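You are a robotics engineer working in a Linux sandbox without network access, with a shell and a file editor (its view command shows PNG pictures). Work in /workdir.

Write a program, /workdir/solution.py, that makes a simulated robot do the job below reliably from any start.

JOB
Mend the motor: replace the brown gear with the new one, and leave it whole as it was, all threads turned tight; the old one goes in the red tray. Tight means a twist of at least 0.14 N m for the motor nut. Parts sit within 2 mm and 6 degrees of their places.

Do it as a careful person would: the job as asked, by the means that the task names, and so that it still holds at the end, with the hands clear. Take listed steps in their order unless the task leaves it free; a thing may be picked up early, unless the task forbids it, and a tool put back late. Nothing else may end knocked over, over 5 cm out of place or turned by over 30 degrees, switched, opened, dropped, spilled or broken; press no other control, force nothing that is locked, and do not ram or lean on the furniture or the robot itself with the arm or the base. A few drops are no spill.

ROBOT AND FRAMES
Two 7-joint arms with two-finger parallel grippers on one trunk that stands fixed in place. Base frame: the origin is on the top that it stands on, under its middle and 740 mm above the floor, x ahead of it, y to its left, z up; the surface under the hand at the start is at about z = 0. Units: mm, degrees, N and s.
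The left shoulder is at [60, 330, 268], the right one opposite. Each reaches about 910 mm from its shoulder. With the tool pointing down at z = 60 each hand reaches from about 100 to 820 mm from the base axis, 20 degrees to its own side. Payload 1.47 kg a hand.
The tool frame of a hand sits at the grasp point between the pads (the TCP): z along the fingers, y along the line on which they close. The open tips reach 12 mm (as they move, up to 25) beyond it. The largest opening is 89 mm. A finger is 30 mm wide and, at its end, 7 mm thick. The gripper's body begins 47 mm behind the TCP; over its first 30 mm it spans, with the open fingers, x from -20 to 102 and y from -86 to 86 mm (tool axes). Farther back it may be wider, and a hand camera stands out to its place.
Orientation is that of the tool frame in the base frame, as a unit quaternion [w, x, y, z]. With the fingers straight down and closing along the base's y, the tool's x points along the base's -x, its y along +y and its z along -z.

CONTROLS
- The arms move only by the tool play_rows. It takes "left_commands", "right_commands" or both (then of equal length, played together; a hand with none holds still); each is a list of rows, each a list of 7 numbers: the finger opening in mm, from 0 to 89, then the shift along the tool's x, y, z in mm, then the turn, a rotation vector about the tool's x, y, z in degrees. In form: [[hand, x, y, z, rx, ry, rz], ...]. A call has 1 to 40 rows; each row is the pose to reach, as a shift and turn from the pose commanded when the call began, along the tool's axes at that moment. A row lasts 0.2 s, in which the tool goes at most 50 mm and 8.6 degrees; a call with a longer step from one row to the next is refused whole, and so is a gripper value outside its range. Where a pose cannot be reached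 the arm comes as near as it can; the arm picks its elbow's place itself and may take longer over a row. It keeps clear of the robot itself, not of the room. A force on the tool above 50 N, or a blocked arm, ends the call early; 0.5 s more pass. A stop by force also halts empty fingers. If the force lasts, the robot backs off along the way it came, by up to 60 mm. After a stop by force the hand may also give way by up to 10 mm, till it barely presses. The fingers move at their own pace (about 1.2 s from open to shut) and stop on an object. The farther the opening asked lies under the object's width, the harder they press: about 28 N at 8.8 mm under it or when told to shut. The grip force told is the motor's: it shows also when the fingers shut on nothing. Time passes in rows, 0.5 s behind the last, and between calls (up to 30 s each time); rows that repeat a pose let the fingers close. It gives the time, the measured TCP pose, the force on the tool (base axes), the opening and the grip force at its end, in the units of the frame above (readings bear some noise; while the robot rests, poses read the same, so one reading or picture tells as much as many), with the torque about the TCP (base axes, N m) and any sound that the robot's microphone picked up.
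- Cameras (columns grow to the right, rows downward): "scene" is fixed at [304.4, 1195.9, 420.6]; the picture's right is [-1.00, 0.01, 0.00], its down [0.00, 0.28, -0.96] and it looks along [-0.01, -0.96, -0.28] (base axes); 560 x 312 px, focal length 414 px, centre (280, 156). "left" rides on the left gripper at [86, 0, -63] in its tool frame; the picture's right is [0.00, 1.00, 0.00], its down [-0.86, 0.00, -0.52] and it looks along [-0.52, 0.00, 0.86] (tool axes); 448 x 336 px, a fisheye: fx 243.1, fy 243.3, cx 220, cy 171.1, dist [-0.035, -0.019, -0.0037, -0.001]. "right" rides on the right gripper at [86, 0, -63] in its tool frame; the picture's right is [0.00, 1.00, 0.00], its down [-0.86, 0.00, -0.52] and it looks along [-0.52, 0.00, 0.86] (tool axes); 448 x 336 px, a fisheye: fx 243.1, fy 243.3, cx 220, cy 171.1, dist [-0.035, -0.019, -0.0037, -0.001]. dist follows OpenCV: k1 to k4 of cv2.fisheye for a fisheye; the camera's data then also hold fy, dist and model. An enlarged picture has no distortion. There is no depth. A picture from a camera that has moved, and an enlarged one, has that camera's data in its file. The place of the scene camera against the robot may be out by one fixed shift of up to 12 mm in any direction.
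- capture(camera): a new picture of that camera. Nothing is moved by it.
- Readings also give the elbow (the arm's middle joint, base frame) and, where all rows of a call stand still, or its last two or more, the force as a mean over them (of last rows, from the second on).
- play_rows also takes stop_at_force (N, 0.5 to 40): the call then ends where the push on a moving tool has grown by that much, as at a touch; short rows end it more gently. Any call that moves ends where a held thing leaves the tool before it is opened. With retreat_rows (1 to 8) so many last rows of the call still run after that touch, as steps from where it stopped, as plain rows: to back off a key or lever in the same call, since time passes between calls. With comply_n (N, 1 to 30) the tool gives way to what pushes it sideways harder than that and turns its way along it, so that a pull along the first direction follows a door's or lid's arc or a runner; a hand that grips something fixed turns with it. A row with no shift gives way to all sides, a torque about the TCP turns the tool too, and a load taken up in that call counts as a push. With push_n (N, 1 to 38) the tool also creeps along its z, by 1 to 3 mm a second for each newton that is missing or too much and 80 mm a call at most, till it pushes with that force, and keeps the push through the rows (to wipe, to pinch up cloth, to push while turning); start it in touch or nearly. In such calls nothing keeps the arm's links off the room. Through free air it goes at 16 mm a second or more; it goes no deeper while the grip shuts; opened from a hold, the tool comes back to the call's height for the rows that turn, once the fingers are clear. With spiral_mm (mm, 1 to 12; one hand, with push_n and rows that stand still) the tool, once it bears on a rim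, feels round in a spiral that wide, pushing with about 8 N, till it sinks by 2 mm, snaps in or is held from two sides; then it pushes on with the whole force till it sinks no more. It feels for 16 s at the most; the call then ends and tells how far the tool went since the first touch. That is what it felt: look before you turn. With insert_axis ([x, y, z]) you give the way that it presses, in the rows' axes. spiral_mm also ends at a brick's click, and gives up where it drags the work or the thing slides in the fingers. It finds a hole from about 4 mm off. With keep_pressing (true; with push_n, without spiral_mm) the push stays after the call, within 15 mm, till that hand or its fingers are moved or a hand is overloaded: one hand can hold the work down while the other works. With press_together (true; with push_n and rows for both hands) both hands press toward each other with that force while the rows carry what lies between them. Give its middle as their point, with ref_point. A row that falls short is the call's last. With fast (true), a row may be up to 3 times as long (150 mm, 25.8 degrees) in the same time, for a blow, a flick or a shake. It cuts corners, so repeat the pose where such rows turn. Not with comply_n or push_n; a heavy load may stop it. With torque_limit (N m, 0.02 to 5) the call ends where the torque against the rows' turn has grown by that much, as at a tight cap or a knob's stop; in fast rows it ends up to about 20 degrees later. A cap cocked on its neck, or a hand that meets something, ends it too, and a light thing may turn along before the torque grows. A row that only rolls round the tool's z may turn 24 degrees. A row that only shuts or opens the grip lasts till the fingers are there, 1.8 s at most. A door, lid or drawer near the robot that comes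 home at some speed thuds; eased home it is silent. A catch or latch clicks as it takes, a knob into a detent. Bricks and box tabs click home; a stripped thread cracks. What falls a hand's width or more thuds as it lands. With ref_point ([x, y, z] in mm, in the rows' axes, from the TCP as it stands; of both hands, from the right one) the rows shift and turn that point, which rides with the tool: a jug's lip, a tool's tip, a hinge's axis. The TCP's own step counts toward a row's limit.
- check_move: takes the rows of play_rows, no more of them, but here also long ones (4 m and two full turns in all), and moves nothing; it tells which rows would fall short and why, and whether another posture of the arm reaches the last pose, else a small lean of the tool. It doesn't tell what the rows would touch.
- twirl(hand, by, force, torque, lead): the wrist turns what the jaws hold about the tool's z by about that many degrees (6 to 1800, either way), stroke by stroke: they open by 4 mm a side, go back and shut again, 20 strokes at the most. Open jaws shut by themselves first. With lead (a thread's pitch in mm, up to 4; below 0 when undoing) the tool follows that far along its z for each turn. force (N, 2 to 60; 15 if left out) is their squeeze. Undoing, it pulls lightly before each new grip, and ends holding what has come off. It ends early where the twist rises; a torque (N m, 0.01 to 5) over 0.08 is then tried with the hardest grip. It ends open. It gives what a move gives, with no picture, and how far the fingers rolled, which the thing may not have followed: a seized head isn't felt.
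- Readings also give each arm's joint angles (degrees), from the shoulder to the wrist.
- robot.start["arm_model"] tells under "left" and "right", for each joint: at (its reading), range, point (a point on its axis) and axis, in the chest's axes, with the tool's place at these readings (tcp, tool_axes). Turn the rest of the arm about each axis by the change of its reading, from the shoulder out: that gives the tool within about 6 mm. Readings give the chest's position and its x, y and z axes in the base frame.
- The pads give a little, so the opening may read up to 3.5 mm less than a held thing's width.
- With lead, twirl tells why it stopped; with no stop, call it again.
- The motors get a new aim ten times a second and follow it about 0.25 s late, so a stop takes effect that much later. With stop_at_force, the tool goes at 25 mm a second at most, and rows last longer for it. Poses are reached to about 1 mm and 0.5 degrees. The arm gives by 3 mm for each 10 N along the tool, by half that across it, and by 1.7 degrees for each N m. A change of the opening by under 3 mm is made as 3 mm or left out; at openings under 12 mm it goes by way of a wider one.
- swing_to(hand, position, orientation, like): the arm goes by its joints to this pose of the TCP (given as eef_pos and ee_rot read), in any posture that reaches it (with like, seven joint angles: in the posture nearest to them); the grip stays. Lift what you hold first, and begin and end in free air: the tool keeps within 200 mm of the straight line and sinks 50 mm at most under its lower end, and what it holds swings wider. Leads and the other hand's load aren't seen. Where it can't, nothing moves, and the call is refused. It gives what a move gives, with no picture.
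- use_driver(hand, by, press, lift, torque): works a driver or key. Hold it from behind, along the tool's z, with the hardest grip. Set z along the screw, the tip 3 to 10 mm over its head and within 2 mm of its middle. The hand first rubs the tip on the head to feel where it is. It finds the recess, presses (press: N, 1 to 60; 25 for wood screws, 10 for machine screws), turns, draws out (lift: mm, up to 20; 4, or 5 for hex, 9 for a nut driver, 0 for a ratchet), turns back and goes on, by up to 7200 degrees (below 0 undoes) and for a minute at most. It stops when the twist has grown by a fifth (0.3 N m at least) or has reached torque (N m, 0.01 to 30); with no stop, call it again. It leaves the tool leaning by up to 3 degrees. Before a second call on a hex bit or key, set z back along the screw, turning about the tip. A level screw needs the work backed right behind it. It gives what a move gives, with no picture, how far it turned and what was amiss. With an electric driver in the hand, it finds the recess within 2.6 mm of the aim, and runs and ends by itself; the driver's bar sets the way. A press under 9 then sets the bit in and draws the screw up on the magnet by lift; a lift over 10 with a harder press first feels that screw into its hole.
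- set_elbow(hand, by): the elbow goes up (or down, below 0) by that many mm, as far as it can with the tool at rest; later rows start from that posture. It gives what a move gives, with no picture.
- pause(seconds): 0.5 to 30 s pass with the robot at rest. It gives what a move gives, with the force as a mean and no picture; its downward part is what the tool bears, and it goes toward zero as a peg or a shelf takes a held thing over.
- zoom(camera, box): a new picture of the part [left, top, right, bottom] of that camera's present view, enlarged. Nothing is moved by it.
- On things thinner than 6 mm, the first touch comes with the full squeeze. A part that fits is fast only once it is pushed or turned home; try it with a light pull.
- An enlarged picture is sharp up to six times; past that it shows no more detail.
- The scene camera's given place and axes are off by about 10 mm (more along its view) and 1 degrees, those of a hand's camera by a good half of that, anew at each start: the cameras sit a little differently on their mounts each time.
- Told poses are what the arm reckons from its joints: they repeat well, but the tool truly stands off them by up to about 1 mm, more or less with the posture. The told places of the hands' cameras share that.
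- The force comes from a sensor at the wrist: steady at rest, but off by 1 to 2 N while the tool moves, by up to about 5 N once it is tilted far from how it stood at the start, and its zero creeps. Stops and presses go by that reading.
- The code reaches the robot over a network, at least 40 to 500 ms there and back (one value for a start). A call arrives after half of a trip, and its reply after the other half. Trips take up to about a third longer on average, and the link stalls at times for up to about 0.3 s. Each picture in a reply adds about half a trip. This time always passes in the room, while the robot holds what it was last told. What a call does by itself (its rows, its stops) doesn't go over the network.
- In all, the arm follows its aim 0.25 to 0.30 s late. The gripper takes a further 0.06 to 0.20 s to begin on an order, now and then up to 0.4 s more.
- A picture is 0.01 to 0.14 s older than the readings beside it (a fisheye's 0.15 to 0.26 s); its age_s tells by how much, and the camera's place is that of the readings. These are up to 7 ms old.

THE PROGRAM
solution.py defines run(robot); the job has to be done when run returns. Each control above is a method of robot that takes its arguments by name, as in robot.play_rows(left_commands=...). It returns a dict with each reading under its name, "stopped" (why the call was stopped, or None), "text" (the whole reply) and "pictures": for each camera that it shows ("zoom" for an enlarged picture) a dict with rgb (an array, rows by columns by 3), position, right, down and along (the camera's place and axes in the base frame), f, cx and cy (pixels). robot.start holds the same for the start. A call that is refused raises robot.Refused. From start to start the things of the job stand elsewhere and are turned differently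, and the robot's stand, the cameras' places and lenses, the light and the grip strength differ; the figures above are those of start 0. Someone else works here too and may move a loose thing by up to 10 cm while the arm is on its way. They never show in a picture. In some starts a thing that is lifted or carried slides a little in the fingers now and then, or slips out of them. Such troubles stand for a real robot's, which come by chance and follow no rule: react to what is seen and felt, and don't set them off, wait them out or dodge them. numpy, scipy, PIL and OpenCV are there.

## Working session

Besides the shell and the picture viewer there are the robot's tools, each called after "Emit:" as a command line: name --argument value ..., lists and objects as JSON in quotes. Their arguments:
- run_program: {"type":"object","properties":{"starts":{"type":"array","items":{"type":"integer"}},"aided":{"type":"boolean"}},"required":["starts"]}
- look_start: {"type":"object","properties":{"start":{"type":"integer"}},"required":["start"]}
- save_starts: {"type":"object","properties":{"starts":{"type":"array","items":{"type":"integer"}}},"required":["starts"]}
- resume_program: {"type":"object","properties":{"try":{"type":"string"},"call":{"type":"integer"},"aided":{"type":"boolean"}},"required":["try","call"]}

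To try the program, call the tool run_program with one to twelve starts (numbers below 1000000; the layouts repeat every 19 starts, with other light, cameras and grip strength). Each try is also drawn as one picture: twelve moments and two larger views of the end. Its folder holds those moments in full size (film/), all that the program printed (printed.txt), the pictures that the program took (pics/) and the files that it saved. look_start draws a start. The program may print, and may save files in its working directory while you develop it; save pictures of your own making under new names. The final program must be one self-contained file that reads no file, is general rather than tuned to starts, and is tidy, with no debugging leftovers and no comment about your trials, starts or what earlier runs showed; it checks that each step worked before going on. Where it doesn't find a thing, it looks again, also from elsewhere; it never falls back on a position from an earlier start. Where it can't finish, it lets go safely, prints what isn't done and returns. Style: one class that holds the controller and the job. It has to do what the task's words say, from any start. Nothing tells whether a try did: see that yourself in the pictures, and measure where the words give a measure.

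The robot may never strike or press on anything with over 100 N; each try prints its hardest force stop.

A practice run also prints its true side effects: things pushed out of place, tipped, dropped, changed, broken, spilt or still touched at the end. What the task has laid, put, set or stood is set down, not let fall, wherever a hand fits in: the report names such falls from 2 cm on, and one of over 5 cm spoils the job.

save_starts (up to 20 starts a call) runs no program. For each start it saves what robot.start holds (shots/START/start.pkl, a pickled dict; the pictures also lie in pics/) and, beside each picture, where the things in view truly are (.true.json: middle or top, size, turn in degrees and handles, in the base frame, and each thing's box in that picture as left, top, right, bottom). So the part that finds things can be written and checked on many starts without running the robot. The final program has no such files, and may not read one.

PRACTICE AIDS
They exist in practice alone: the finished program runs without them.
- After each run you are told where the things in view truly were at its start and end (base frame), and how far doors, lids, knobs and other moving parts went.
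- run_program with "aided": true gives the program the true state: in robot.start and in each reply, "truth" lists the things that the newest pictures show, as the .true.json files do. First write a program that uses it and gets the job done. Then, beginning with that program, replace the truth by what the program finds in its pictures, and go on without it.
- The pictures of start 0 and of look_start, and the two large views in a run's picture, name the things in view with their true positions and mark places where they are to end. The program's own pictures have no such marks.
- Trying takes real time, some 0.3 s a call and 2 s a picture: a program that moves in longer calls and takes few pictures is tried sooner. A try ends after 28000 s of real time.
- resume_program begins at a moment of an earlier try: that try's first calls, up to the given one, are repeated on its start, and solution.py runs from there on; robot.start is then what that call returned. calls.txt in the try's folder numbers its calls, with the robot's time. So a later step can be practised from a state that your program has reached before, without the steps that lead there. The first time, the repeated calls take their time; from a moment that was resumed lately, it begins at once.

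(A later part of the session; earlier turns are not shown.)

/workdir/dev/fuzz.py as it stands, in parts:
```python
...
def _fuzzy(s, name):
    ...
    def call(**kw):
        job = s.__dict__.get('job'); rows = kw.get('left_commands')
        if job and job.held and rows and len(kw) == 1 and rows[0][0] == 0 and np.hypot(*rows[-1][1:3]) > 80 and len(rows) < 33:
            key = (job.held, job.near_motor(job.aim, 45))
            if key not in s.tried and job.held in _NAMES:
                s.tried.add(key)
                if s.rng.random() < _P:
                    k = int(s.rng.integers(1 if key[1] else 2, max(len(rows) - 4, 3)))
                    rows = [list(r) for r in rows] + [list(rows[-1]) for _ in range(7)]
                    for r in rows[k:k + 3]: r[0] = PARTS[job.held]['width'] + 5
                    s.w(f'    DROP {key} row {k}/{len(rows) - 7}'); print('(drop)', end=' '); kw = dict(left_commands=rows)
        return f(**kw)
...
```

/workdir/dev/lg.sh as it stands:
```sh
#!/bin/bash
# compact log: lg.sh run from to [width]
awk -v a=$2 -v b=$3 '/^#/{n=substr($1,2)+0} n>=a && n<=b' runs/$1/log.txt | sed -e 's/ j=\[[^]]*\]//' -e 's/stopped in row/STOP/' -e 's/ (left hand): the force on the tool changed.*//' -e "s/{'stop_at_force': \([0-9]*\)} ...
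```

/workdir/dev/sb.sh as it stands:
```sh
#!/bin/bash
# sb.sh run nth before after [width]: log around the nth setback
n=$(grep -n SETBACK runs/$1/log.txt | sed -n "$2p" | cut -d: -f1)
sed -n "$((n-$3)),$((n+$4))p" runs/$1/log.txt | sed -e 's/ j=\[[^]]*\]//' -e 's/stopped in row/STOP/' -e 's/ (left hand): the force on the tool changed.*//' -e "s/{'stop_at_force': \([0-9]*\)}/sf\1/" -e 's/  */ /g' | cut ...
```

```bash
cd /workdir && sed -i "s/if s.rng.random() < _P:/if s.rng.random() < (1 if job.held == 'retainer' else _P):/" dev/fuzz.py && cat dev/main.py dev/hook.py dev/fuzz.py > solution.py && python3 -c "import solution" && cat > dev/sum.sh <<'E'
#!/bin/bash
# sum.sh run: drops, where the part was next seen, setbacks
awk '/DROP/{d=$0; sub(/.*DROP \(./,"",d); n=d; sub(/., .*/,"",n); sub(/new |brown /,"",n); w=1; print "  DROP", d; next} /SETBACK/{print "   ", last, $0} /^#/{last=$1} w&&/zoom/{k=split($0,a,"; "); for(i=1;i<=k;i++) if(index(a[i],n)&&!index(a[i],"board")&&(n!="gear"||!index(a[i],"retainer"))){print "    seen", last, a[i]; w=0}}' runs/$1/log.txt | sed 's/np\.//; s/#[0-9]* zoom //; s/  */ /g; s/SETBACK //' | grep -v slipped
E
chmod +x dev/sum.sh; dev/sum.sh 028_start2
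```

```text
 DROP nut', True_) row 4/15
 seen #47 motor nut [399.0, 298.0, 20.0] y17.0 t0
 DROP washer', True_) row 5/17
 seen #80 red axle washer [360.0, 257.0, 15.0] y-131.0 t0
 #93 the washer could not be gripped
 DROP bearing', True_) row 5/17
 seen #149 axle bearing [258.0, 277.0, 23.0] y-118.0 t32
 #168 the bearing could not be gripped
 #175 the bearing could not be gripped
 #182 the bearing could not be gripped
 #189 the bearing could not be gripped
 DROP bearing', False_) row 8/19
 seen #200 axle bearing [343.0, 305.0, 73.0] y-106.0 t0
```

Emit:
run_program --starts '[4,6,1,3,8,9]' --aided true

```text
start 4: the program ran to its end; ended at 830 s after 367 calls; force stops 0; side effects: none; picture: runs/029_start4/film.png
truly, at the start (base frame, mm): gear middle [451.0, 532.0, 26.0], turned -135.0 degrees; motor shell middle [262.0, 296.0, 83.0], turned -135.0 degrees; red axle washer middle [262.0, 296.0, 124.0], turned -135.0 degrees; motor nut middle [262.0, 296.0, 134.0], turned -135.0 degrees; red tray top [539.0, 585.0, 16.0], turned -135.0 degrees; hub motor leaflet middle [412.0, 98.0, 133.0], turned -135.0 degrees; motor parts board middle [409.0, 398.0, 10.0], turned -135.0 degrees; red tray middle [539.0, 585.0, 24.0], turned -135.0 degrees; motor core middle [262.0, 296.0, 74.0], turned -135.0 degrees
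truly, at the end (base frame, mm): gear middle [243.0, 315.0, 81.0], turned -151.0 degrees; gear middle [255.0, 270.0, 81.0], turned -135.0 degrees; gear middle [288.0, 303.0, 81.0], turned -135.0 degrees; blue gear retainer middle [309.0, 354.0, 32.0], turned 52.0 degrees; axle bearing middle [455.0, 433.0, 16.0], turned -135.0 degrees; motor shell middle [398.0, 370.0, 51.0], turned -135.0 degrees; red axle washer middle [487.0, 403.0, 15.0], turned -120.0 degrees; motor nut middle [497.0, 438.0, 20.0], turned 16.0 degrees; brown gear middle [537.0, 582.0, 22.0], turned 13.0 degrees; red tray top [537.0, 582.0, 16.0], turned -135.0 degrees; motor core middle [262.0, 296.0, 74.0], turned -135.0 degrees; motor parts board middle [409.0, 398.0, 10.0], turned -135.0 degrees; hub motor leaflet middle [412.0, 98.0, 133.0], turned -135.0 degrees; red tray middle [537.0, 582.0, 24.0], turned -135.0 degrees; red plug middle [700.0, 338.0, 6.0], turned 45.0 degrees; red plug middle [730.0, 368.0, 6.0], turned 45.0 degrees
(drop) Setback: the washer slipped out of the fingers
(drop) Setback: the retainer slipped out of the fingers
(drop) Setback: the brown gear slipped out of the fingers
(drop) Setback: the new gear slipped out of the fingers
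Setback: the new gear could not be gripped
Setback: the new gear has shifted in the fingers
(drop) Setback: the new gear slipped out of the fingers
Setback: the new gear has shifted in the fingers
(drop) Setback: the retainer slipped out of the fingers
Setback: the retainer could not be gripped
Setback: the retainer could not be gripped
Setback: the retainer could not be gripped
Setback: the retainer could not be gripped
Setback: the retainer could not be gripped
Setback: the retainer could not be gripped
FAILED KeyError('gave up') 367

start 6: the program ran to its end; ended at 424 s after 217 calls; force stops 0; side effects: none; picture: runs/029_start6/film.png
truly, at the start (base frame, mm): gear middle [451.0, 532.0, 26.0], turned -135.0 degrees; motor shell middle [262.0, 296.0, 83.0], turned -135.0 degrees; red axle washer middle [262.0, 296.0, 124.0], turned -135.0 degrees; motor nut middle [262.0, 296.0, 134.0], turned -135.0 degrees; red tray top [539.0, 585.0, 16.0], turned -135.0 degrees; hub motor leaflet middle [486.0, 171.0, 133.0], turned -135.0 degrees; motor parts board middle [409.0, 398.0, 10.0], turned -135.0 degrees; motor core middle [262.0, 296.0, 74.0], turned -135.0 degrees; red tray middle [539.0, 585.0, 24.0], turned -135.0 degrees
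truly, at the end (base frame, mm): 
(drop) Setback: the nut slipped out of the fingers
(drop) Setback: the washer slipped out of the fingers
(drop) Setback: the retainer slipped out of the fingers
Setback: the retainer could not be gripped
Setback: the retainer could not be gripped
Setback: the retainer could not be gripped
Setback: the retainer could not be gripped
Setback: the retainer could not be gripped
Setback: the retainer could not be gripped
FAILED KeyError('gave up') 217

start 1: the program ran to its end; ended at 414 s after 193 calls; force stops 0; side effects: none; picture: runs/029_start1/film.png
truly, at the start (base frame, mm): gear middle [416.0, 426.0, 26.0], turned -135.0 degrees; motor shell middle [227.0, 190.0, 83.0], turned -135.0 degrees; red axle washer middle [227.0, 190.0, 124.0], turned -135.0 degrees; motor nut middle [227.0, 190.0, 134.0], turned -135.0 degrees; red tray top [504.0, 479.0, 16.0], turned -135.0 degrees; hub motor leaflet middle [441.0, 59.0, 133.0], turned -134.0 degrees; red tray middle [504.0, 479.0, 24.0], turned -135.0 degrees; motor core middle [227.0, 190.0, 74.0], turned -135.0 degrees; motor parts board middle [373.0, 291.0, 10.0], turned -135.0 degrees
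truly, at the end (base frame, mm): gear middle [416.0, 426.0, 26.0], turned -135.0 degrees; gear middle [220.0, 164.0, 81.0], turned -135.0 degrees; gear middle [253.0, 197.0, 81.0], turned -134.0 degrees; blue gear retainer middle [222.0, 195.0, 94.0], turned -135.0 degrees; axle bearing middle [299.0, 246.0, 26.0], turned -71.0 degrees; motor shell middle [359.0, 269.0, 51.0], turned -134.0 degrees; red axle washer middle [446.0, 303.0, 15.0], turned -26.0 degrees; motor nut middle [460.0, 341.0, 20.0], turned 17.0 degrees; brown gear middle [208.0, 208.0, 81.0], turned -135.0 degrees; red tray top [504.0, 479.0, 16.0], turned -135.0 degrees; red tray middle [504.0, 479.0, 24.0], turned -135.0 degrees; motor parts board middle [373.0, 291.0, 10.0], turned -135.0 degrees; motor core middle [227.0, 190.0, 74.0], turned -135.0 degrees; red plug middle [665.0, 232.0, 6.0], turned 45.0 degrees; red plug middle [695.0, 261.0, 6.0], turned 45.0 degrees; hub motor leaflet middle [441.0, 59.0, 133.0], turned -134.0 degrees
(drop) Setback: the washer slipped out of the fingers
(drop) Setback: the bearing slipped out of the fingers
Setback: the bearing could not be gripped
Setback: the bearing could not be gripped
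Setback: the bearing could not be gripped
Setback: the bearing could not be gripped
Setback: the bearing could not be gripped
Setback: the bearing could not be gripped
FAILED KeyError('gave up') 193

start 3: the program ran to its end; ended at 301 s after 180 calls; force stops 0; side effects: none; picture: runs/029_start3/film.png
truly, at the start (base frame, mm): gear middle [416.0, 426.0, 26.0], turned -135.0 degrees; motor shell middle [227.0, 190.0, 83.0], turned -135.0 degrees; red axle washer middle [227.0, 190.0, 124.0], turned -135.0 degrees; motor nut middle [227.0, 190.0, 134.0], turned -135.0 degrees; red tray top [504.0, 479.0, 16.0], turned -135.0 degrees; hub motor leaflet middle [446.0, 43.0, 133.0], turned -134.0 degrees; red tray middle [504.0, 479.0, 24.0], turned -135.0 degrees; motor parts board middle [373.0, 291.0, 10.0], turned -135.0 degrees; motor core middle [227.0, 190.0, 74.0], turned -135.0 degrees
truly, at the end (base frame, mm): gear middle [416.0, 426.0, 26.0], turned -135.0 degrees; gear middle [220.0, 164.0, 81.0], turned -135.0 degrees; gear middle [253.0, 197.0, 81.0], turned -134.0 degrees; blue gear retainer middle [222.0, 195.0, 94.0], turned -135.0 degrees; axle bearing middle [227.0, 190.0, 105.0], turned -135.0 degrees; motor shell middle [444.0, 316.0, 54.0], turned 36.0 degrees; red axle washer middle [449.0, 295.0, 15.0], turned -133.0 degrees; motor nut middle [477.0, 339.0, 20.0], turned 29.0 degrees; brown gear middle [209.0, 208.0, 81.0], turned -135.0 degrees; red tray top [504.0, 479.0, 16.0], turned -135.0 degrees; motor parts board middle [373.0, 291.0, 10.0], turned -135.0 degrees; red tray middle [504.0, 479.0, 24.0], turned -135.0 degrees; motor core middle [227.0, 190.0, 74.0], turned -135.0 degrees
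(drop) Setback: the nut slipped out of the fingers
(drop) Setback: the shell slipped out of the fingers
Setback: the shell was not found
FAILED KeyError('gave up') 180

start 8: the program ran to its end; ended at 830 s after 388 calls; force stops 0; side effects: none; picture: runs/029_start8/film.png
truly, at the start (base frame, mm): gear middle [416.0, 426.0, 26.0], turned -135.0 degrees; motor shell middle [227.0, 190.0, 83.0], turned -135.0 degrees; red axle washer middle [227.0, 190.0, 124.0], turned -135.0 degrees; motor nut middle [227.0, 190.0, 134.0], turned -135.0 degrees; red tray top [504.0, 479.0, 16.0], turned -135.0 degrees; hub motor leaflet middle [435.0, 38.0, 133.0], turned -137.0 degrees; red tray middle [504.0, 479.0, 24.0], turned -135.0 degrees; motor core middle [227.0, 190.0, 74.0], turned -135.0 degrees; motor parts board middle [373.0, 291.0, 10.0], turned -135.0 degrees
truly, at the end (base frame, mm): gear middle [208.0, 209.0, 81.0], turned -29.0 degrees; gear middle [254.0, 197.0, 81.0], turned -134.0 degrees; blue gear retainer middle [223.0, 195.0, 94.0], turned -135.0 degrees; axle bearing middle [227.0, 190.0, 105.0], turned -109.0 degrees; motor shell middle [228.0, 189.0, 83.0], turned -134.0 degrees; red axle washer middle [228.0, 190.0, 124.0], turned -180.0 degrees; motor nut middle [228.0, 190.0, 134.0], turned 28.0 degrees; brown gear middle [505.0, 479.0, 22.0], turned -135.0 degrees; red tray top [504.0, 479.0, 16.0], turned -135.0 degrees; motor core middle [228.0, 190.0, 74.0], turned -135.0 degrees; hub motor leaflet middle [435.0, 38.0, 133.0], turned -137.0 degrees; motor parts board middle [374.0, 291.0, 10.0], turned -135.0 degrees
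(drop) Setback: the shell slipped out of the fingers
(drop) Setback: the retainer slipped out of the fingers
(drop) Setback: the new gear slipped out of the fingers
(drop) Setback: the retainer slipped out of the fingers
Setback: the retainer could not be gripped
Setback: the retainer slipped out of the fingers
Setback: the retainer has shifted in the fingers
(drop) Setback: the nut slipped out of the fingers
The motor is mended.

start 9: the program ran to its end; ended at 925 s after 466 calls; force stops 1, the hardest at 62 N; side effects: none; picture: runs/029_start9/film.png
truly, at the start (base frame, mm): gear middle [416.0, 426.0, 26.0], turned -135.0 degrees; motor shell middle [227.0, 190.0, 83.0], turned -135.0 degrees; red axle washer middle [227.0, 190.0, 124.0], turned -135.0 degrees; motor nut middle [227.0, 190.0, 134.0], turned -135.0 degrees; red tray top [504.0, 479.0, 16.0], turned -135.0 degrees; hub motor leaflet middle [436.0, 53.0, 133.0], turned -135.0 degrees; motor core middle [227.0, 190.0, 74.0], turned -135.0 degrees; motor parts board middle [373.0, 291.0, 10.0], turned -135.0 degrees; red tray middle [504.0, 479.0, 24.0], turned -135.0 degrees
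truly, at the end (base frame, mm): gear middle [208.0, 209.0, 81.0], turned -30.0 degrees; gear middle [253.0, 197.0, 81.0], turned -135.0 degrees; blue gear retainer middle [223.0, 195.0, 94.0], turned -135.0 degrees; axle bearing middle [228.0, 190.0, 105.0], turned 134.0 degrees; motor shell middle [227.0, 190.0, 83.0], turned -135.0 degrees; red axle washer middle [227.0, 190.0, 124.0], turned 136.0 degrees; motor nut middle [227.0, 190.0, 134.0], turned 88.0 degrees; brown gear middle [506.0, 479.0, 22.0], turned -135.0 degrees; red tray top [504.0, 479.0, 16.0], turned -135.0 degrees; motor core middle [227.0, 190.0, 74.0], turned -135.0 degrees; hub motor leaflet middle [436.0, 53.0, 133.0], turned -135.0 degrees; motor parts board middle [374.0, 291.0, 10.0], turned -135.0 degrees
(drop) Setback: the bearing slipped out of the fingers
(drop) Setback: the retainer slipped out of the fingers
(drop) Setback: the retainer slipped out of the fingers
(drop) Setback: the new gear slipped out of the fingers
Setback: the new gear had to be laid flat
Setback: the new gear has shifted in the fingers
(drop) Setback: the bearing slipped out of the fingers
Setback: the shell slipped out of the fingers
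Setback: the nut has shifted in the fingers
Setback: the nut slipped out of the fingers
Setback: the nut could not be gripped
Setback: the nut had to be laid flat
Setback: the nut had to be laid flat
The motor is mended.
```

```bash
cd /workdir && for s in 4 6 1 3 8 9; do echo "== $s"; dev/sum.sh 029_start$s | cut -c1-110; done; dev/sb.sh 029_start4 10 13 0 150; dev/sb.sh 029_start6 5 13 0 150;  dev/sb.sh 029_start1 4 11 0 150
```

```text
== 4
 DROP washer', True_) row 10/17
 seen #63 red axle washer [487.0, 403.0, 15.0] y-120.0 t0
 DROP retainer', True_) row 11/16
 seen #122 blue gear retainer [405.0, 480.0, 19.0] y-127.0 t0
 DROP brown gear', True_) row 9/17
 seen #142 brown gear [405.0, 505.0, 20.0] y-47.0 t174
 DROP new gear', False_) row 5/19
 seen #175 gear [435.0, 601.0, 6.0] y-129.0 t0
 #227 the new gear could not be gripped
 #235 the new gear has shifted in the fingers
 DROP new gear', True_) row 7/15
 seen #239 gear [423.0, 510.0, 18.0] y-153.0 t0
 #253 the new gear has shifted in the fingers
 DROP retainer', False_) row 8/15
 seen #285 blue gear retainer [307.0, 348.0, 34.0] y55.0 t161
 #297 the retainer could not be gripped
 #311 the retainer could not be gripped
 #325 the retainer could not be gripped
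 #339 the retainer could not be gripped
 #353 the retainer could not be gripped
 #367 the retainer could not be gripped
 #367 self.note('SETBACK', str(setback))
 #367 if what[0] == 'SETBACK' and (tap.setbacks > job.limit or 'not found' in what[1]): raise KeyError('gave u
== 6
 DROP nut', True_) row 7/15
 seen #49 motor nut [512.0, 460.0, 20.0] y1.0 t0
 DROP washer', True_) row 8/17
 seen #72 red axle washer [490.0, 409.0, 15.0] y-141.0 t0
 DROP retainer', True_) row 6/16
 seen #134 blue gear retainer [433.0, 658.0, 7.0] y113.0 t180
 #141 the retainer could not be gripped
 #156 the retainer could not be gripped
 #171 the retainer could not be gripped
 #187 the retainer could not be gripped
 #202 the retainer could not be gripped
 #217 the retainer could not be gripped
 #217 self.note('SETBACK', str(setback))
 #217 if what[0] == 'SETBACK' and (tap.setbacks > job.limit or 'not found' in what[1]): raise KeyError('gave u
== 1
 DROP washer', True_) row 2/17
 seen #63 red axle washer [319.0, 223.0, 15.0] y-70.0 t0
 DROP bearing', True_) row 4/17
 seen #117 axle bearing [299.0, 246.0, 26.0] y-71.0 t90
 #142 the bearing could not be gripped
 #150 the bearing could not be gripped
 #158 the bearing could not be gripped
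 #166 the bearing could not be gripped
 #174 the bearing could not be gripped
 #193 the bearing could not be gripped
 #193 self.note('SETBACK', str(setback))
 #193 if what[0] == 'SETBACK' and (tap.setbacks > job.limit or 'not found' in what[1]): raise KeyError('gave u
== 3
 DROP nut', True_) row 9/15
 seen #48 motor nut [464.0, 335.0, 20.0] y14.0 t0
 DROP shell', True_) row 5/15
 seen #84 motor shell [444.0, 316.0, 54.0] y36.0 t169
 #180 the shell was not found
 #180 self.note('SETBACK', str(setback))
 #180 if what[0] == 'SETBACK' and (tap.setbacks > job.limit or 'not found' in what[1]): raise KeyError('gave u
== 8
 DROP shell', True_) row 10/15
 seen #77 motor shell [355.0, 267.0, 51.0] y-132.0 t0
 DROP retainer', True_) row 7/16
 seen #121 blue gear retainer [369.0, 372.0, 19.0] y-125.0 t0
 DROP new gear', False_) row 8/16
 seen #157 gear [302.0, 335.0, 18.0] y113.0 t0
 DROP retainer', False_) row 4/17
 seen #198 blue gear retainer [372.0, 373.0, 19.0] y-114.0 t0
 #209 the retainer could not be gripped
 #248 the retainer has shifted in the fingers
 DROP nut', False_) row 7/16
 seen #340 motor nut [397.0, 290.0, 20.0] y20.0 t0
== 9
 DROP bearing', True_) row 8/16
 seen #102 axle bearing [438.0, 328.0, 16.0] y-125.0 t0
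 DROP retainer', True_) row 5/16
 seen #123 blue gear retainer [238.0, 404.0, 7.0] y-135.0 t0
 DROP retainer', False_) row 7/18
 seen #135 blue gear retainer [296.0, 391.0, 13.0] y-127.0 t13
 DROP new gear', False_) row 11/16
 seen #187 gear [266.0, 268.0, 26.0] y-135.0 t27
 #205 the new gear had to be laid flat
 #213 the new gear has shifted in the fingers
 DROP bearing', False_) row 12/19
 seen #264 axle bearing [351.0, 269.0, 94.0] y141.0 t0
 #354 the nut has shifted in the fingers
 #377 the nut could not be gripped
 #400 the nut had to be laid flat
 #423 the nut had to be laid flat
#290 zoom 
 fit retainer loose=1 share=0.65 [314.62 345.98 39.95 -95.01 -7.08 0.84] [ 0.08 0.45 4.95 1.16 -7.08 0.84]
#291 zoom 
 fit retainer loose=1 share=0.64 [314.68 345.97 40.32 -95.05 -7.05 1.5 ] [ 3.73 3.44 28.32 1.13 -7.05 1.5 ]
#292 t=680.5 play p=[314.1, 346.6, 176.7] y=-146.3 F=[0.1, 0.1, -0.3] Mz=-0.01 w=29.6 
#293 zoom 
 fit retainer loose=0 share=0.23 [314.6 345.86 39.95 -96.6 0. 0. ] [-0.02 -0.12 0. -1.59 0. 0. ]
 fit retainer loose=1 share=0.43 [313.77 345.35 36.95 -95.48 -14.39 12.91] [-0.84 -0.63 -3. -0.47 -7.31 12.08]
#294 zoom 
 upturned [-0.03 0.28 0.32 0.32 0.32 0.33 0.33 0.33 0.33 0.33 0.33 0.33]
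#295 t=684.5 play p=[337.6, 355.5, 177.0] y=-155.3 F=[0.0, 0.4, -0.4] Mz=-0.01 w=26.8 
#296 t=689.3 play sf5 p=[336.7, 355.6, 94.2] y=-155.3 F=[-0.3, 0.1, 0.5] Mz=-0.02 w=26.8 STOP 19
#297 t=691.3 play p=[336.9, 355.4, 138.8] y=-155.3 F=[0.2, 0.4, -0.6] Mz=-0.01 w=23.7 
 SETBACK the retainer could not be gripped
#148 t=294.6 swin {'position': [375.1541404705681, 350.319898741577, 330.0]} p=[375.5, 350.8, 329.5] y=-134.0 F=[-0.2, 0.0, 0.3] Mz=0.0 w=88.8 
#149 t=295.4 play p=[375.3, 350.8, 329.6] y=-134.0 F=[-0.1, 0.1, 0.3] Mz=0.0 w=88.8 
#150 zoom 
 newcomers [328.22 438.84 639.36 172.55]
#151 t=300.3 play p=[438.3, 639.7, 124.8] y=-66.7 F=[0.0, -0.2, 0.5] Mz=0.01 w=30.5 
#152 zoom 
 fit retainer loose=0 share=0.28 [436.69 633.12 12. -96.98 0. 0. ] [-2.15 -6.24 0. 7.99 0. 0. ]
 fit retainer loose=1 share=0.28 [437.12 632.33 10.01 -96.2 -0.13 -1.92] [-1.72 -7.03 -1.99 8.77 -0.13 -1.92]
#153 zoom 
 upturned [-0.12 -0.12 -0.12 -0.12 -0.12 -0.11 0.1 0.11 0.11 0.11 0.11 0.11]
#154 t=303.9 play p=[461.7, 643.3, 124.6] y=-157.2 F=[0.1, 0.0, 0.2] Mz=0.01 w=27.5 
#155 t=308.6 play sf5 p=[462.1, 644.1, 37.8] y=-157.2 F=[0.1, 0.0, 1.6] Mz=0.0 w=27.5 STOP 19
#156 t=310.1 play p=[461.3, 643.7, 82.5] y=-157.0 F=[0.1, 0.1, 0.4] Mz=0.0 w=24.8 
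 SETBACK the retainer could not be gripped
#144 zoom 
 fit bearing loose=0 share=0.50 [ 420.93 429.2 35.9 -133.61 0. 0. ] [ 2.63 -2.46 0. 0. 0. 0. ]
 fit bearing loose=1 share=0.50 [ 421. 429.22 35.99 -133.61 -0.08 -0.22] [ 2.7 -2.44 0.08 0. -0.08 -0.22]
#145 t=318.1 play p=[420.8, 428.9, 124.3] y=-88.5 F=[0.4, 0.3, 0.1] Mz=-0.01 w=35.8 
#146 zoom 
 fit bearing loose=0 share=0.50 [ 415.14 432.56 35.9 -133.61 0. 0. ] [-5.79 3.36 0. 0. 0. 0. ]
 fit bearing loose=1 share=0.50 [ 415.15 432.94 36.51 -133.61 0.29 -0.03] [-5.78 3.74 0.61 0. 0.29 -0.03]
#147 t=321.8 play p=[415.2, 432.5, 124.9] y=-148.6 F=[0.3, 0.2, 0.1] Mz=-0.01 w=38.7 
#148 t=325.3 play sf5 p=[415.4, 432.4, 61.2] y=-148.7 F=[0.2, 0.2, 0.4] Mz=0.0 w=38.7 
#149 t=326.9 play p=[415.2, 432.3, 61.1] y=-148.7 F=[0.3, 0.2, 0.4] Mz=0.0 w=0.0 
#150 t=329.4 play p=[415.5, 432.3, 107.1] y=-148.7 F=[0.4, 0.3, 0.5] Mz=-0.01 w=35.8 
 SETBACK the bearing could not be gripped
```

```bash
cd /workdir && grep -n 'passed its limit' runs/029_start9/log.txt | cut -c1-60; dev/lg.sh 029_start9 192 213 135 | grep -v -E 'swin|loose=0|brownness'; echo ...; dev/lg.sh 029_start9 350 424 135 | grep -v -E 'swin|loose=0|zoom $' | grep -v -E 'w=(88|89)' | cut -c1-125
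```

```text
283:#204 t=412.6 play {'stop_at_force': 3} p=[440.4, 361.3, 
#192 zoom 
 fit new gear loose=1 share=1.00 [268.04 270.66 18.82 0. -0.55 0.42] [ 1.14 1.29 6.82 0. -0.55 0.42]
#193 zoom 
 fit new gear loose=1 share=0.91 [373.83 343.26 -86.12 0. 3.94 11.1 ] [ 6.13 0.08 -98.12 0. 3.94 11.1 ]
#194 zoom 
 fit new gear loose=1 share=0.91 [358.79 397.79 -94.3 0. -2.18 6.25] [ 3.09 15.02 -106.3 0. -2.18 6.25]
#195 t=393.7 play p=[267.3, 270.6, 176.8] y=-165.1 F=[0.3, -0.2, -0.3] Mz=-0.01 w=47.5 
#196 zoom 
 fit new gear loose=1 share=1.00 [264.48 272.45 20.73 0. 9. 21.67] [-3.56 1.79 1.91 0. 9.55 21.25]
#197 t=396.4 play p=[263.9, 272.5, 95.2] y=-142.6 F=[-0.2, 0.0, -0.5] Mz=-0.01 w=52.3 
#198 t=399.3 play sf4 p=[264.2, 272.5, 48.2] y=-142.6 F=[0.2, -0.1, -0.2] Mz=-0.01 w=52.3 STOP 11
#199 t=400.1 play p=[264.7, 272.5, 50.3] y=-142.6 F=[0.0, 0.2, -0.5] Mz=-0.02 w=52.3 
#200 t=401.6 play p=[264.9, 272.5, 50.5] y=-142.6 F=[0.0, 0.3, -0.1] Mz=-0.02 w=38.4 
#201 t=403.3 play sf6 p=[264.6, 272.7, 70.4] y=-142.4 F=[0.0, 0.1, -0.8] Mz=-0.02 w=38.4 
#202 t=408.6 play p=[439.7, 361.5, 64.8] y=-13.6 F=[0.0, 0.1, -0.9] Mz=-0.01 w=38.4 
#203 t=411.4 play p=[441.2, 361.8, 65.0] y=-13.6 F=[1.8, -0.2, 0.1] Mz=-0.02 w=38.4 
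#204 t=412.6 play sf3 p=[440.4, 361.3, 63.1] y=-13.9 F=[-1.3, 0.5, 1.0] Mz=-0.06 w=38.4 stops so far: 1, the hardest at 62 N | STOP 1 (
#205 t=414.8 play p=[439.7, 361.6, 108.4] y=-13.9 F=[0.1, 0.3, -0.8] Mz=0.01 w=47.5 stops so far: 1, the hardest at 62 N
 SETBACK the new gear had to be laid flat
#206 t=422.6 play p=[430.3, 363.7, 126.3] y=165.4 F=[0.1, -0.1, -1.0] Mz=-0.01 w=47.5 stops so far: 1, the hardest at 62 N
#207 zoom gear [421.0, 362.0, 20.0] y0.0 t5
 fit new gear loose=1 share=1.00 [420.87 362.3 13.75 0. 3. 3.85] [-9.76 -2.02 1.75 0. 3. 3.85]
#208 t=424.1 play p=[420.4, 362.2, 126.4] y=165.4 F=[0.2, -0.1, -0.7] Mz=-0.01 w=50.4 stops so far: 1, the hardest at 62 N
#209 t=428.5 play sf5 p=[421.8, 361.2, 42.2] y=165.4 F=[0.5, 0.2, -0.1] Mz=0.01 w=50.4 stops so far: 1, the hardest at 62 N | STOP 17
#210 t=430.0 play p=[422.4, 360.9, 43.8] y=165.2 F=[-0.5, -1.5, 3.4] Mz=-0.04 w=38.4 stops so far: 1, the hardest at 62 N
#211 t=433.6 play p=[207.3, 209.7, 179.2] y=135.2 F=[0.5, 0.0, -0.9] Mz=-0.01 w=38.4 stops so far: 1, the hardest at 62 N
#212 zoom gear [206.0, 211.0, 155.0] y-30.0 t5; gear [220.0, 164.0, 81.0] y-135.0 t0; gear [253.0, 197.0, 81.0] y-134.0 t0; axle bearin
#213 zoom 
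 fit new gear loose=1 share=1.00 [206.72 211.6 149.07 -30. 5.21 1.45] [ 0.72 0.6 -0.08 0. 5.21 1.45]
 offset [-1.75 -0.93 30.13] [-1.84 -0. 30.05] 0.0
 SETBACK the new gear has shifted in the fingers
...
#350 t=677.1 play sf5 p=[464.6, 335.9, 38.5] y=-138.2 F=[0.5, -0.6, -0.7] Mz=0.01 w=31.9 stops so far: 1, the hardest at 62 N
#351 t=678.5 play p=[464.6, 335.9, 38.6] y=-138.2 F=[0.6, -0.6, -0.6] Mz=0.0 w=18.7 stops so far: 1, the hardest at 62 N
#352 t=682.4 play p=[217.0, 165.7, 181.9] y=-114.6 F=[0.7, -0.6, -1.3] Mz=0.0 w=18.7 stops so far: 1, the hardest at 62 N
#353 zoom motor nut [217.0, 166.0, 152.0] y35.0 t8
 fit shaded nut loose=1 share=0.41 [228.16 176.79 159.31 -18.18 -4.06 -10.86] [ 11.13 11.01 4.01 6.43 -4.06 -10.86]
 offset [14.73 5.53 22.59] [ 0.09 -0. 26.6 ] 6.43
 SETBACK the nut has shifted in the fingers
#355 t=685.1 play p=[432.8, 318.1, 172.3] y=-132.4 F=[0.7, -0.2, -0.7] Mz=0.0 w=0.0 heard: thud | stops so far: 1, the hardes
#356 t=686.2 paus {'seconds': 0.5} p=[432.8, 318.1, 172.2] y=-132.4 F=[0.3, -0.4, -0.5] Mz=0.0 w=0.0 stops so far: 1, the har
#357 t=687.7 play p=[432.8, 318.1, 172.2] y=-132.4 F=[0.3, -0.5, -0.6] Mz=0.0 w=28.1 stops so far: 1, the hardest at 62 N
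 SETBACK the nut slipped out of the fingers
#358 t=689.0 play p=[433.0, 318.3, 177.3] y=-132.4 F=[0.4, 0.0, -1.3] Mz=0.0 w=28.1 stops so far: 1, the hardest at 62 N
#360 t=691.7 play p=[324.9, 241.6, 176.7] y=-125.8 F=[0.4, -0.3, -0.8] Mz=0.0 w=28.1 stops so far: 1, the hardest at 62 N
#361 zoom motor nut [395.0, 382.0, 22.0] y-19.0 t90
 fit nut loose=1 share=0.00 [332.98 235.26 12. -62.92 0. 0. ] [ 8.4 -6.6 0. -27. 0. 0. ]
#362 t=693.1 play p=[324.4, 241.6, 240.7] y=-125.7 F=[0.7, -0.7, -0.7] Mz=-0.01 w=28.1 stops so far: 1, the hardest at 62 N
 search nut [324.58 241.86] [ 0.43 397.18 137.46 35. ] [ 0.37 392.98 376.86 12. ] [ 0.35 364.18 111.66 35. ] [ 0.34 456.58 22
 fit nut loose=1 share=0.21 [ 396.34 133.11 34.2 -151.52 -19.1 8.87] [ -0.83 -4.35 -0.8 -7.42 -19.1 8.87]
 fit nut loose=1 share=0.46 [ 400.24 388.34 -13.75 -133.05 -38.11 -13.35] [ 7.26 11.47 -25.75 14.05 -38.11 -13.35]
 fit nut loose=1 share=0.19 [ 360.92 109.12 53.5 -116.21 -16.71 -2.8 ] [ -3.26 -2.54 18.5 12.89 -16.71 -2.8 ]
 newcomers [137.44 393.76 380.05 152.94]
#372 t=705.8 play p=[393.6, 379.7, 125.0] y=-125.9 F=[0.6, -0.2, -0.7] Mz=0.0 w=29.3 stops so far: 1, the hardest at 62 N
 fit shaded nut loose=1 share=0.41 [397.36 383.6 23.29 -74.89 -11.46 5.39] [ 3.6 3.55 11.29 -38.97 -11.46 5.39]
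#374 t=707.8 play p=[397.5, 383.4, 125.1] y=-104.8 F=[0.3, -0.3, -1.1] Mz=0.0 w=29.3 stops so far: 1, the hardest at 62 N
#375 t=711.5 play sf5 p=[397.8, 383.8, 50.5] y=-104.8 F=[0.7, -0.3, -0.7] Mz=0.0 w=29.3 stops so far: 1, the hardest at 62 N
#376 t=713.0 play p=[399.5, 384.1, 53.5] y=-104.8 F=[0.6, -0.1, 4.7] Mz=0.02 w=11.5 stops so far: 1, the hardest at 62 N
#377 t=716.3 play p=[398.0, 383.7, 96.2] y=-104.8 F=[0.9, -0.3, -0.7] Mz=-0.01 w=28.1 stops so far: 1, the hardest at 62 N
 SETBACK the nut could not be gripped
#378 t=719.6 play p=[397.7, 383.4, 125.3] y=-164.9 F=[0.3, -0.6, -0.7] Mz=0.0 w=28.1 stops so far: 1, the hardest at 62 N
#379 zoom motor nut [420.0, 377.0, 22.0] y-15.0 t90
 fit nut loose=1 share=0.08 [402.06 377.39 23.32 -69.9 -12.89 5.17] [ 4.7 -6.21 0.03 4.99 -1.43 -0.23]
#380 t=721.3 play p=[397.2, 383.3, 240.1] y=-164.9 F=[0.3, -0.9, -0.7] Mz=-0.01 w=28.1 stops so far: 1, the hardest at 62 N
 search nut [397.36 383.6 ] [ 0.38 420.16 376.4 12. ] [ 0.33 498.16 273.2 12. ] [ 0.32 475.36 250.4 12. ] [ 0.28 505.36 464. 
 fit nut loose=1 share=0.31 [ 418.22 376.6 7.24 -134.63 5.63 12.66] [-1.94 0.2 -4.76 -2.54 5.63 12.66]
 fit nut loose=1 share=0.17 [ 494.95 280.73 19.45 -167.96 3.65 11.38] [ -3.21 7.53 7.45 -32.86 3.65 11.38]
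 fit nut loose=1 share=0.18 [ 467.6 250.42 14.67 -169.55 0.93 12.86] [ -7.76 0.02 2.67 -34.45 0.93 12.86]
 newcomers [ 136.3 419.25 374.61 -141.92]
#390 t=734.6 play p=[419.1, 374.4, 125.3] y=-164.8 F=[0.6, -1.1, -0.6] Mz=-0.01 w=28.8 stops so far: 1, the hardest at 62 N
 fit shaded nut loose=1 share=0.19 [423.01 378.65 7.63 -89.44 9.18 -0.43] [ 3.76 4.05 -4.37 -14.54 9.18 -0.43]
#392 t=738.9 play p=[419.1, 375.1, 79.2] y=113.2 F=[0.8, -0.6, -0.8] Mz=-0.01 w=36.7 stops so far: 1, the hardest at 62 N
#393 t=741.7 play sf4 p=[419.3, 374.3, 36.7] y=113.2 F=[0.2, -0.6, 0.1] Mz=0.01 w=36.7 stops so far: 1, the hardest at 62 N |
#394 t=742.5 play p=[419.5, 374.4, 38.5] y=113.2 F=[0.6, -0.7, -0.7] Mz=-0.01 w=36.7 stops so far: 1, the hardest at 62 N
#395 t=744.0 play p=[419.6, 374.4, 38.6] y=113.2 F=[0.8, -0.7, -0.5] Mz=-0.01 w=25.7 stops so far: 1, the hardest at 62 N
#396 t=745.6 play sf6 p=[419.6, 374.5, 58.5] y=113.2 F=[0.8, -0.7, -1.3] Mz=-0.01 w=25.7 stops so far: 1, the hardest at 62 N
#397 t=749.7 play p=[432.8, 310.1, 64.7] y=61.5 F=[0.8, -0.8, -1.1] Mz=-0.01 w=25.7 stops so far: 1, the hardest at 62 N
#398 t=752.6 play p=[432.6, 310.0, 64.3] y=61.2 F=[0.7, -1.1, -1.1] Mz=-0.13 w=25.7 stops so far: 1, the hardest at 62 N
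#399 t=755.2 play sf3 p=[432.1, 309.8, 40.4] y=61.1 F=[0.8, -1.1, -0.4] Mz=-0.16 w=25.7 stops so far: 1, the hardest at 62 N 
#400 t=756.9 play p=[432.1, 310.6, 84.9] y=61.1 F=[0.7, -1.2, -1.1] Mz=-0.14 w=28.3 stops so far: 1, the hardest at 62 N
 SETBACK the nut had to be laid flat
#401 t=764.5 play p=[427.6, 301.2, 124.7] y=-90.2 F=[0.6, -1.0, -0.8] Mz=0.0 w=28.3 stops so far: 1, the hardest at 62 N
#402 zoom motor nut [421.0, 291.0, 22.0] y-74.0 t90
 fit shaded nut loose=1 share=0.32 [416.41 281.92 -3.23 13.04 -8.1 12.13] [-11.22 -19.39 -15.23 13.04 -8.1 12.13]
#403 t=766.2 play p=[427.3, 300.8, 240.0] y=-90.2 F=[0.8, -1.1, -1.0] Mz=0.0 w=28.3 stops so far: 1, the hardest at 62 N
 search nut [427.63 301.31] [ 0.35 420.43 291.11 12. ] [ 0.33 500.83 271.31 12. ] [ 0.32 489.43 259.91 12. ]
 fit nut loose=1 share=0.38 [ 417.95 292.06 7.86 -135.01 9.07 8.77] [-2.48 0.95 -4.14 0.09 9.07 8.77]
 fit nut loose=1 share=0.12 [ 505.92 271.18 13.89 -154.46 -0.68 -10.97] [ 5.09 -0.13 1.89 -16.36 -0.68 -10.97]
 fit nut loose=1 share=0.15 [ 495.63 260.05 12.81 -165.41 -7.48 -6.16] [ 6.2 0.14 0.81 -30.32 -7.48 -6.16]
 newcomers [136.05 419.24 290.07 49.43]
#413 t=780.3 play p=[419.0, 289.9, 125.3] y=-90.0 F=[0.6, -1.0, -1.0] Mz=0.0 w=28.3 stops so far: 1, the hardest at 62 N
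 fit shaded nut loose=1 share=0.35 [420.43 289.94 13.36 -15.01 -17.74 -1.42] [ 1.19 -0.13 1.36 -15.01 -17.74 -1.42]
#415 t=784.2 play p=[419.4, 289.6, 79.2] y=-130.6 F=[0.8, -1.0, -0.9] Mz=0.0 w=36.7 stops so far: 1, the hardest at 62 N
#416 t=787.0 play sf4 p=[420.0, 290.1, 36.4] y=-130.5 F=[0.5, -0.9, -0.4] Mz=-0.01 w=36.5 stops so far: 1, the hardest at 62 
#417 t=787.9 play p=[419.7, 289.8, 38.4] y=-130.5 F=[0.9, -1.1, -0.9] Mz=0.0 w=36.7 stops so far: 1, the hardest at 62 N
#418 t=789.1 play p=[419.7, 289.8, 38.4] y=-130.5 F=[0.8, -1.3, -0.6] Mz=-0.01 w=25.7 stops so far: 1, the hardest at 62 N
#419 t=790.8 play sf6 p=[419.5, 290.4, 58.1] y=-130.6 F=[1.0, -0.8, -1.3] Mz=-0.01 w=25.7 stops so far: 1, the hardest at 62 
#420 t=795.6 play p=[432.6, 310.7, 64.4] y=61.6 F=[0.6, -1.2, -1.0] Mz=0.0 w=25.7 stops so far: 1, the hardest at 62 N
#421 t=797.9 play p=[433.2, 309.9, 65.0] y=61.4 F=[0.8, -1.1, -1.2] Mz=-0.14 w=25.7 stops so far: 1, the hardest at 62 N
#422 t=800.5 play sf3 p=[433.3, 310.0, 40.1] y=61.3 F=[0.8, -1.0, -0.6] Mz=-0.14 w=25.7 stops so far: 1, the hardest at 62 N 
#423 t=802.2 play p=[432.7, 309.7, 85.5] y=61.5 F=[0.6, -1.2, -1.1] Mz=-0.13 w=27.6 stops so far: 1, the hardest at 62 N
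 SETBACK the nut had to be laid flat
#424 t=809.9 play p=[428.3, 301.0, 125.0] y=-90.0 F=[0.4, -1.0, -0.9] Mz=0.0 w=27.6 stops so far: 1, the hardest at 62 N
```

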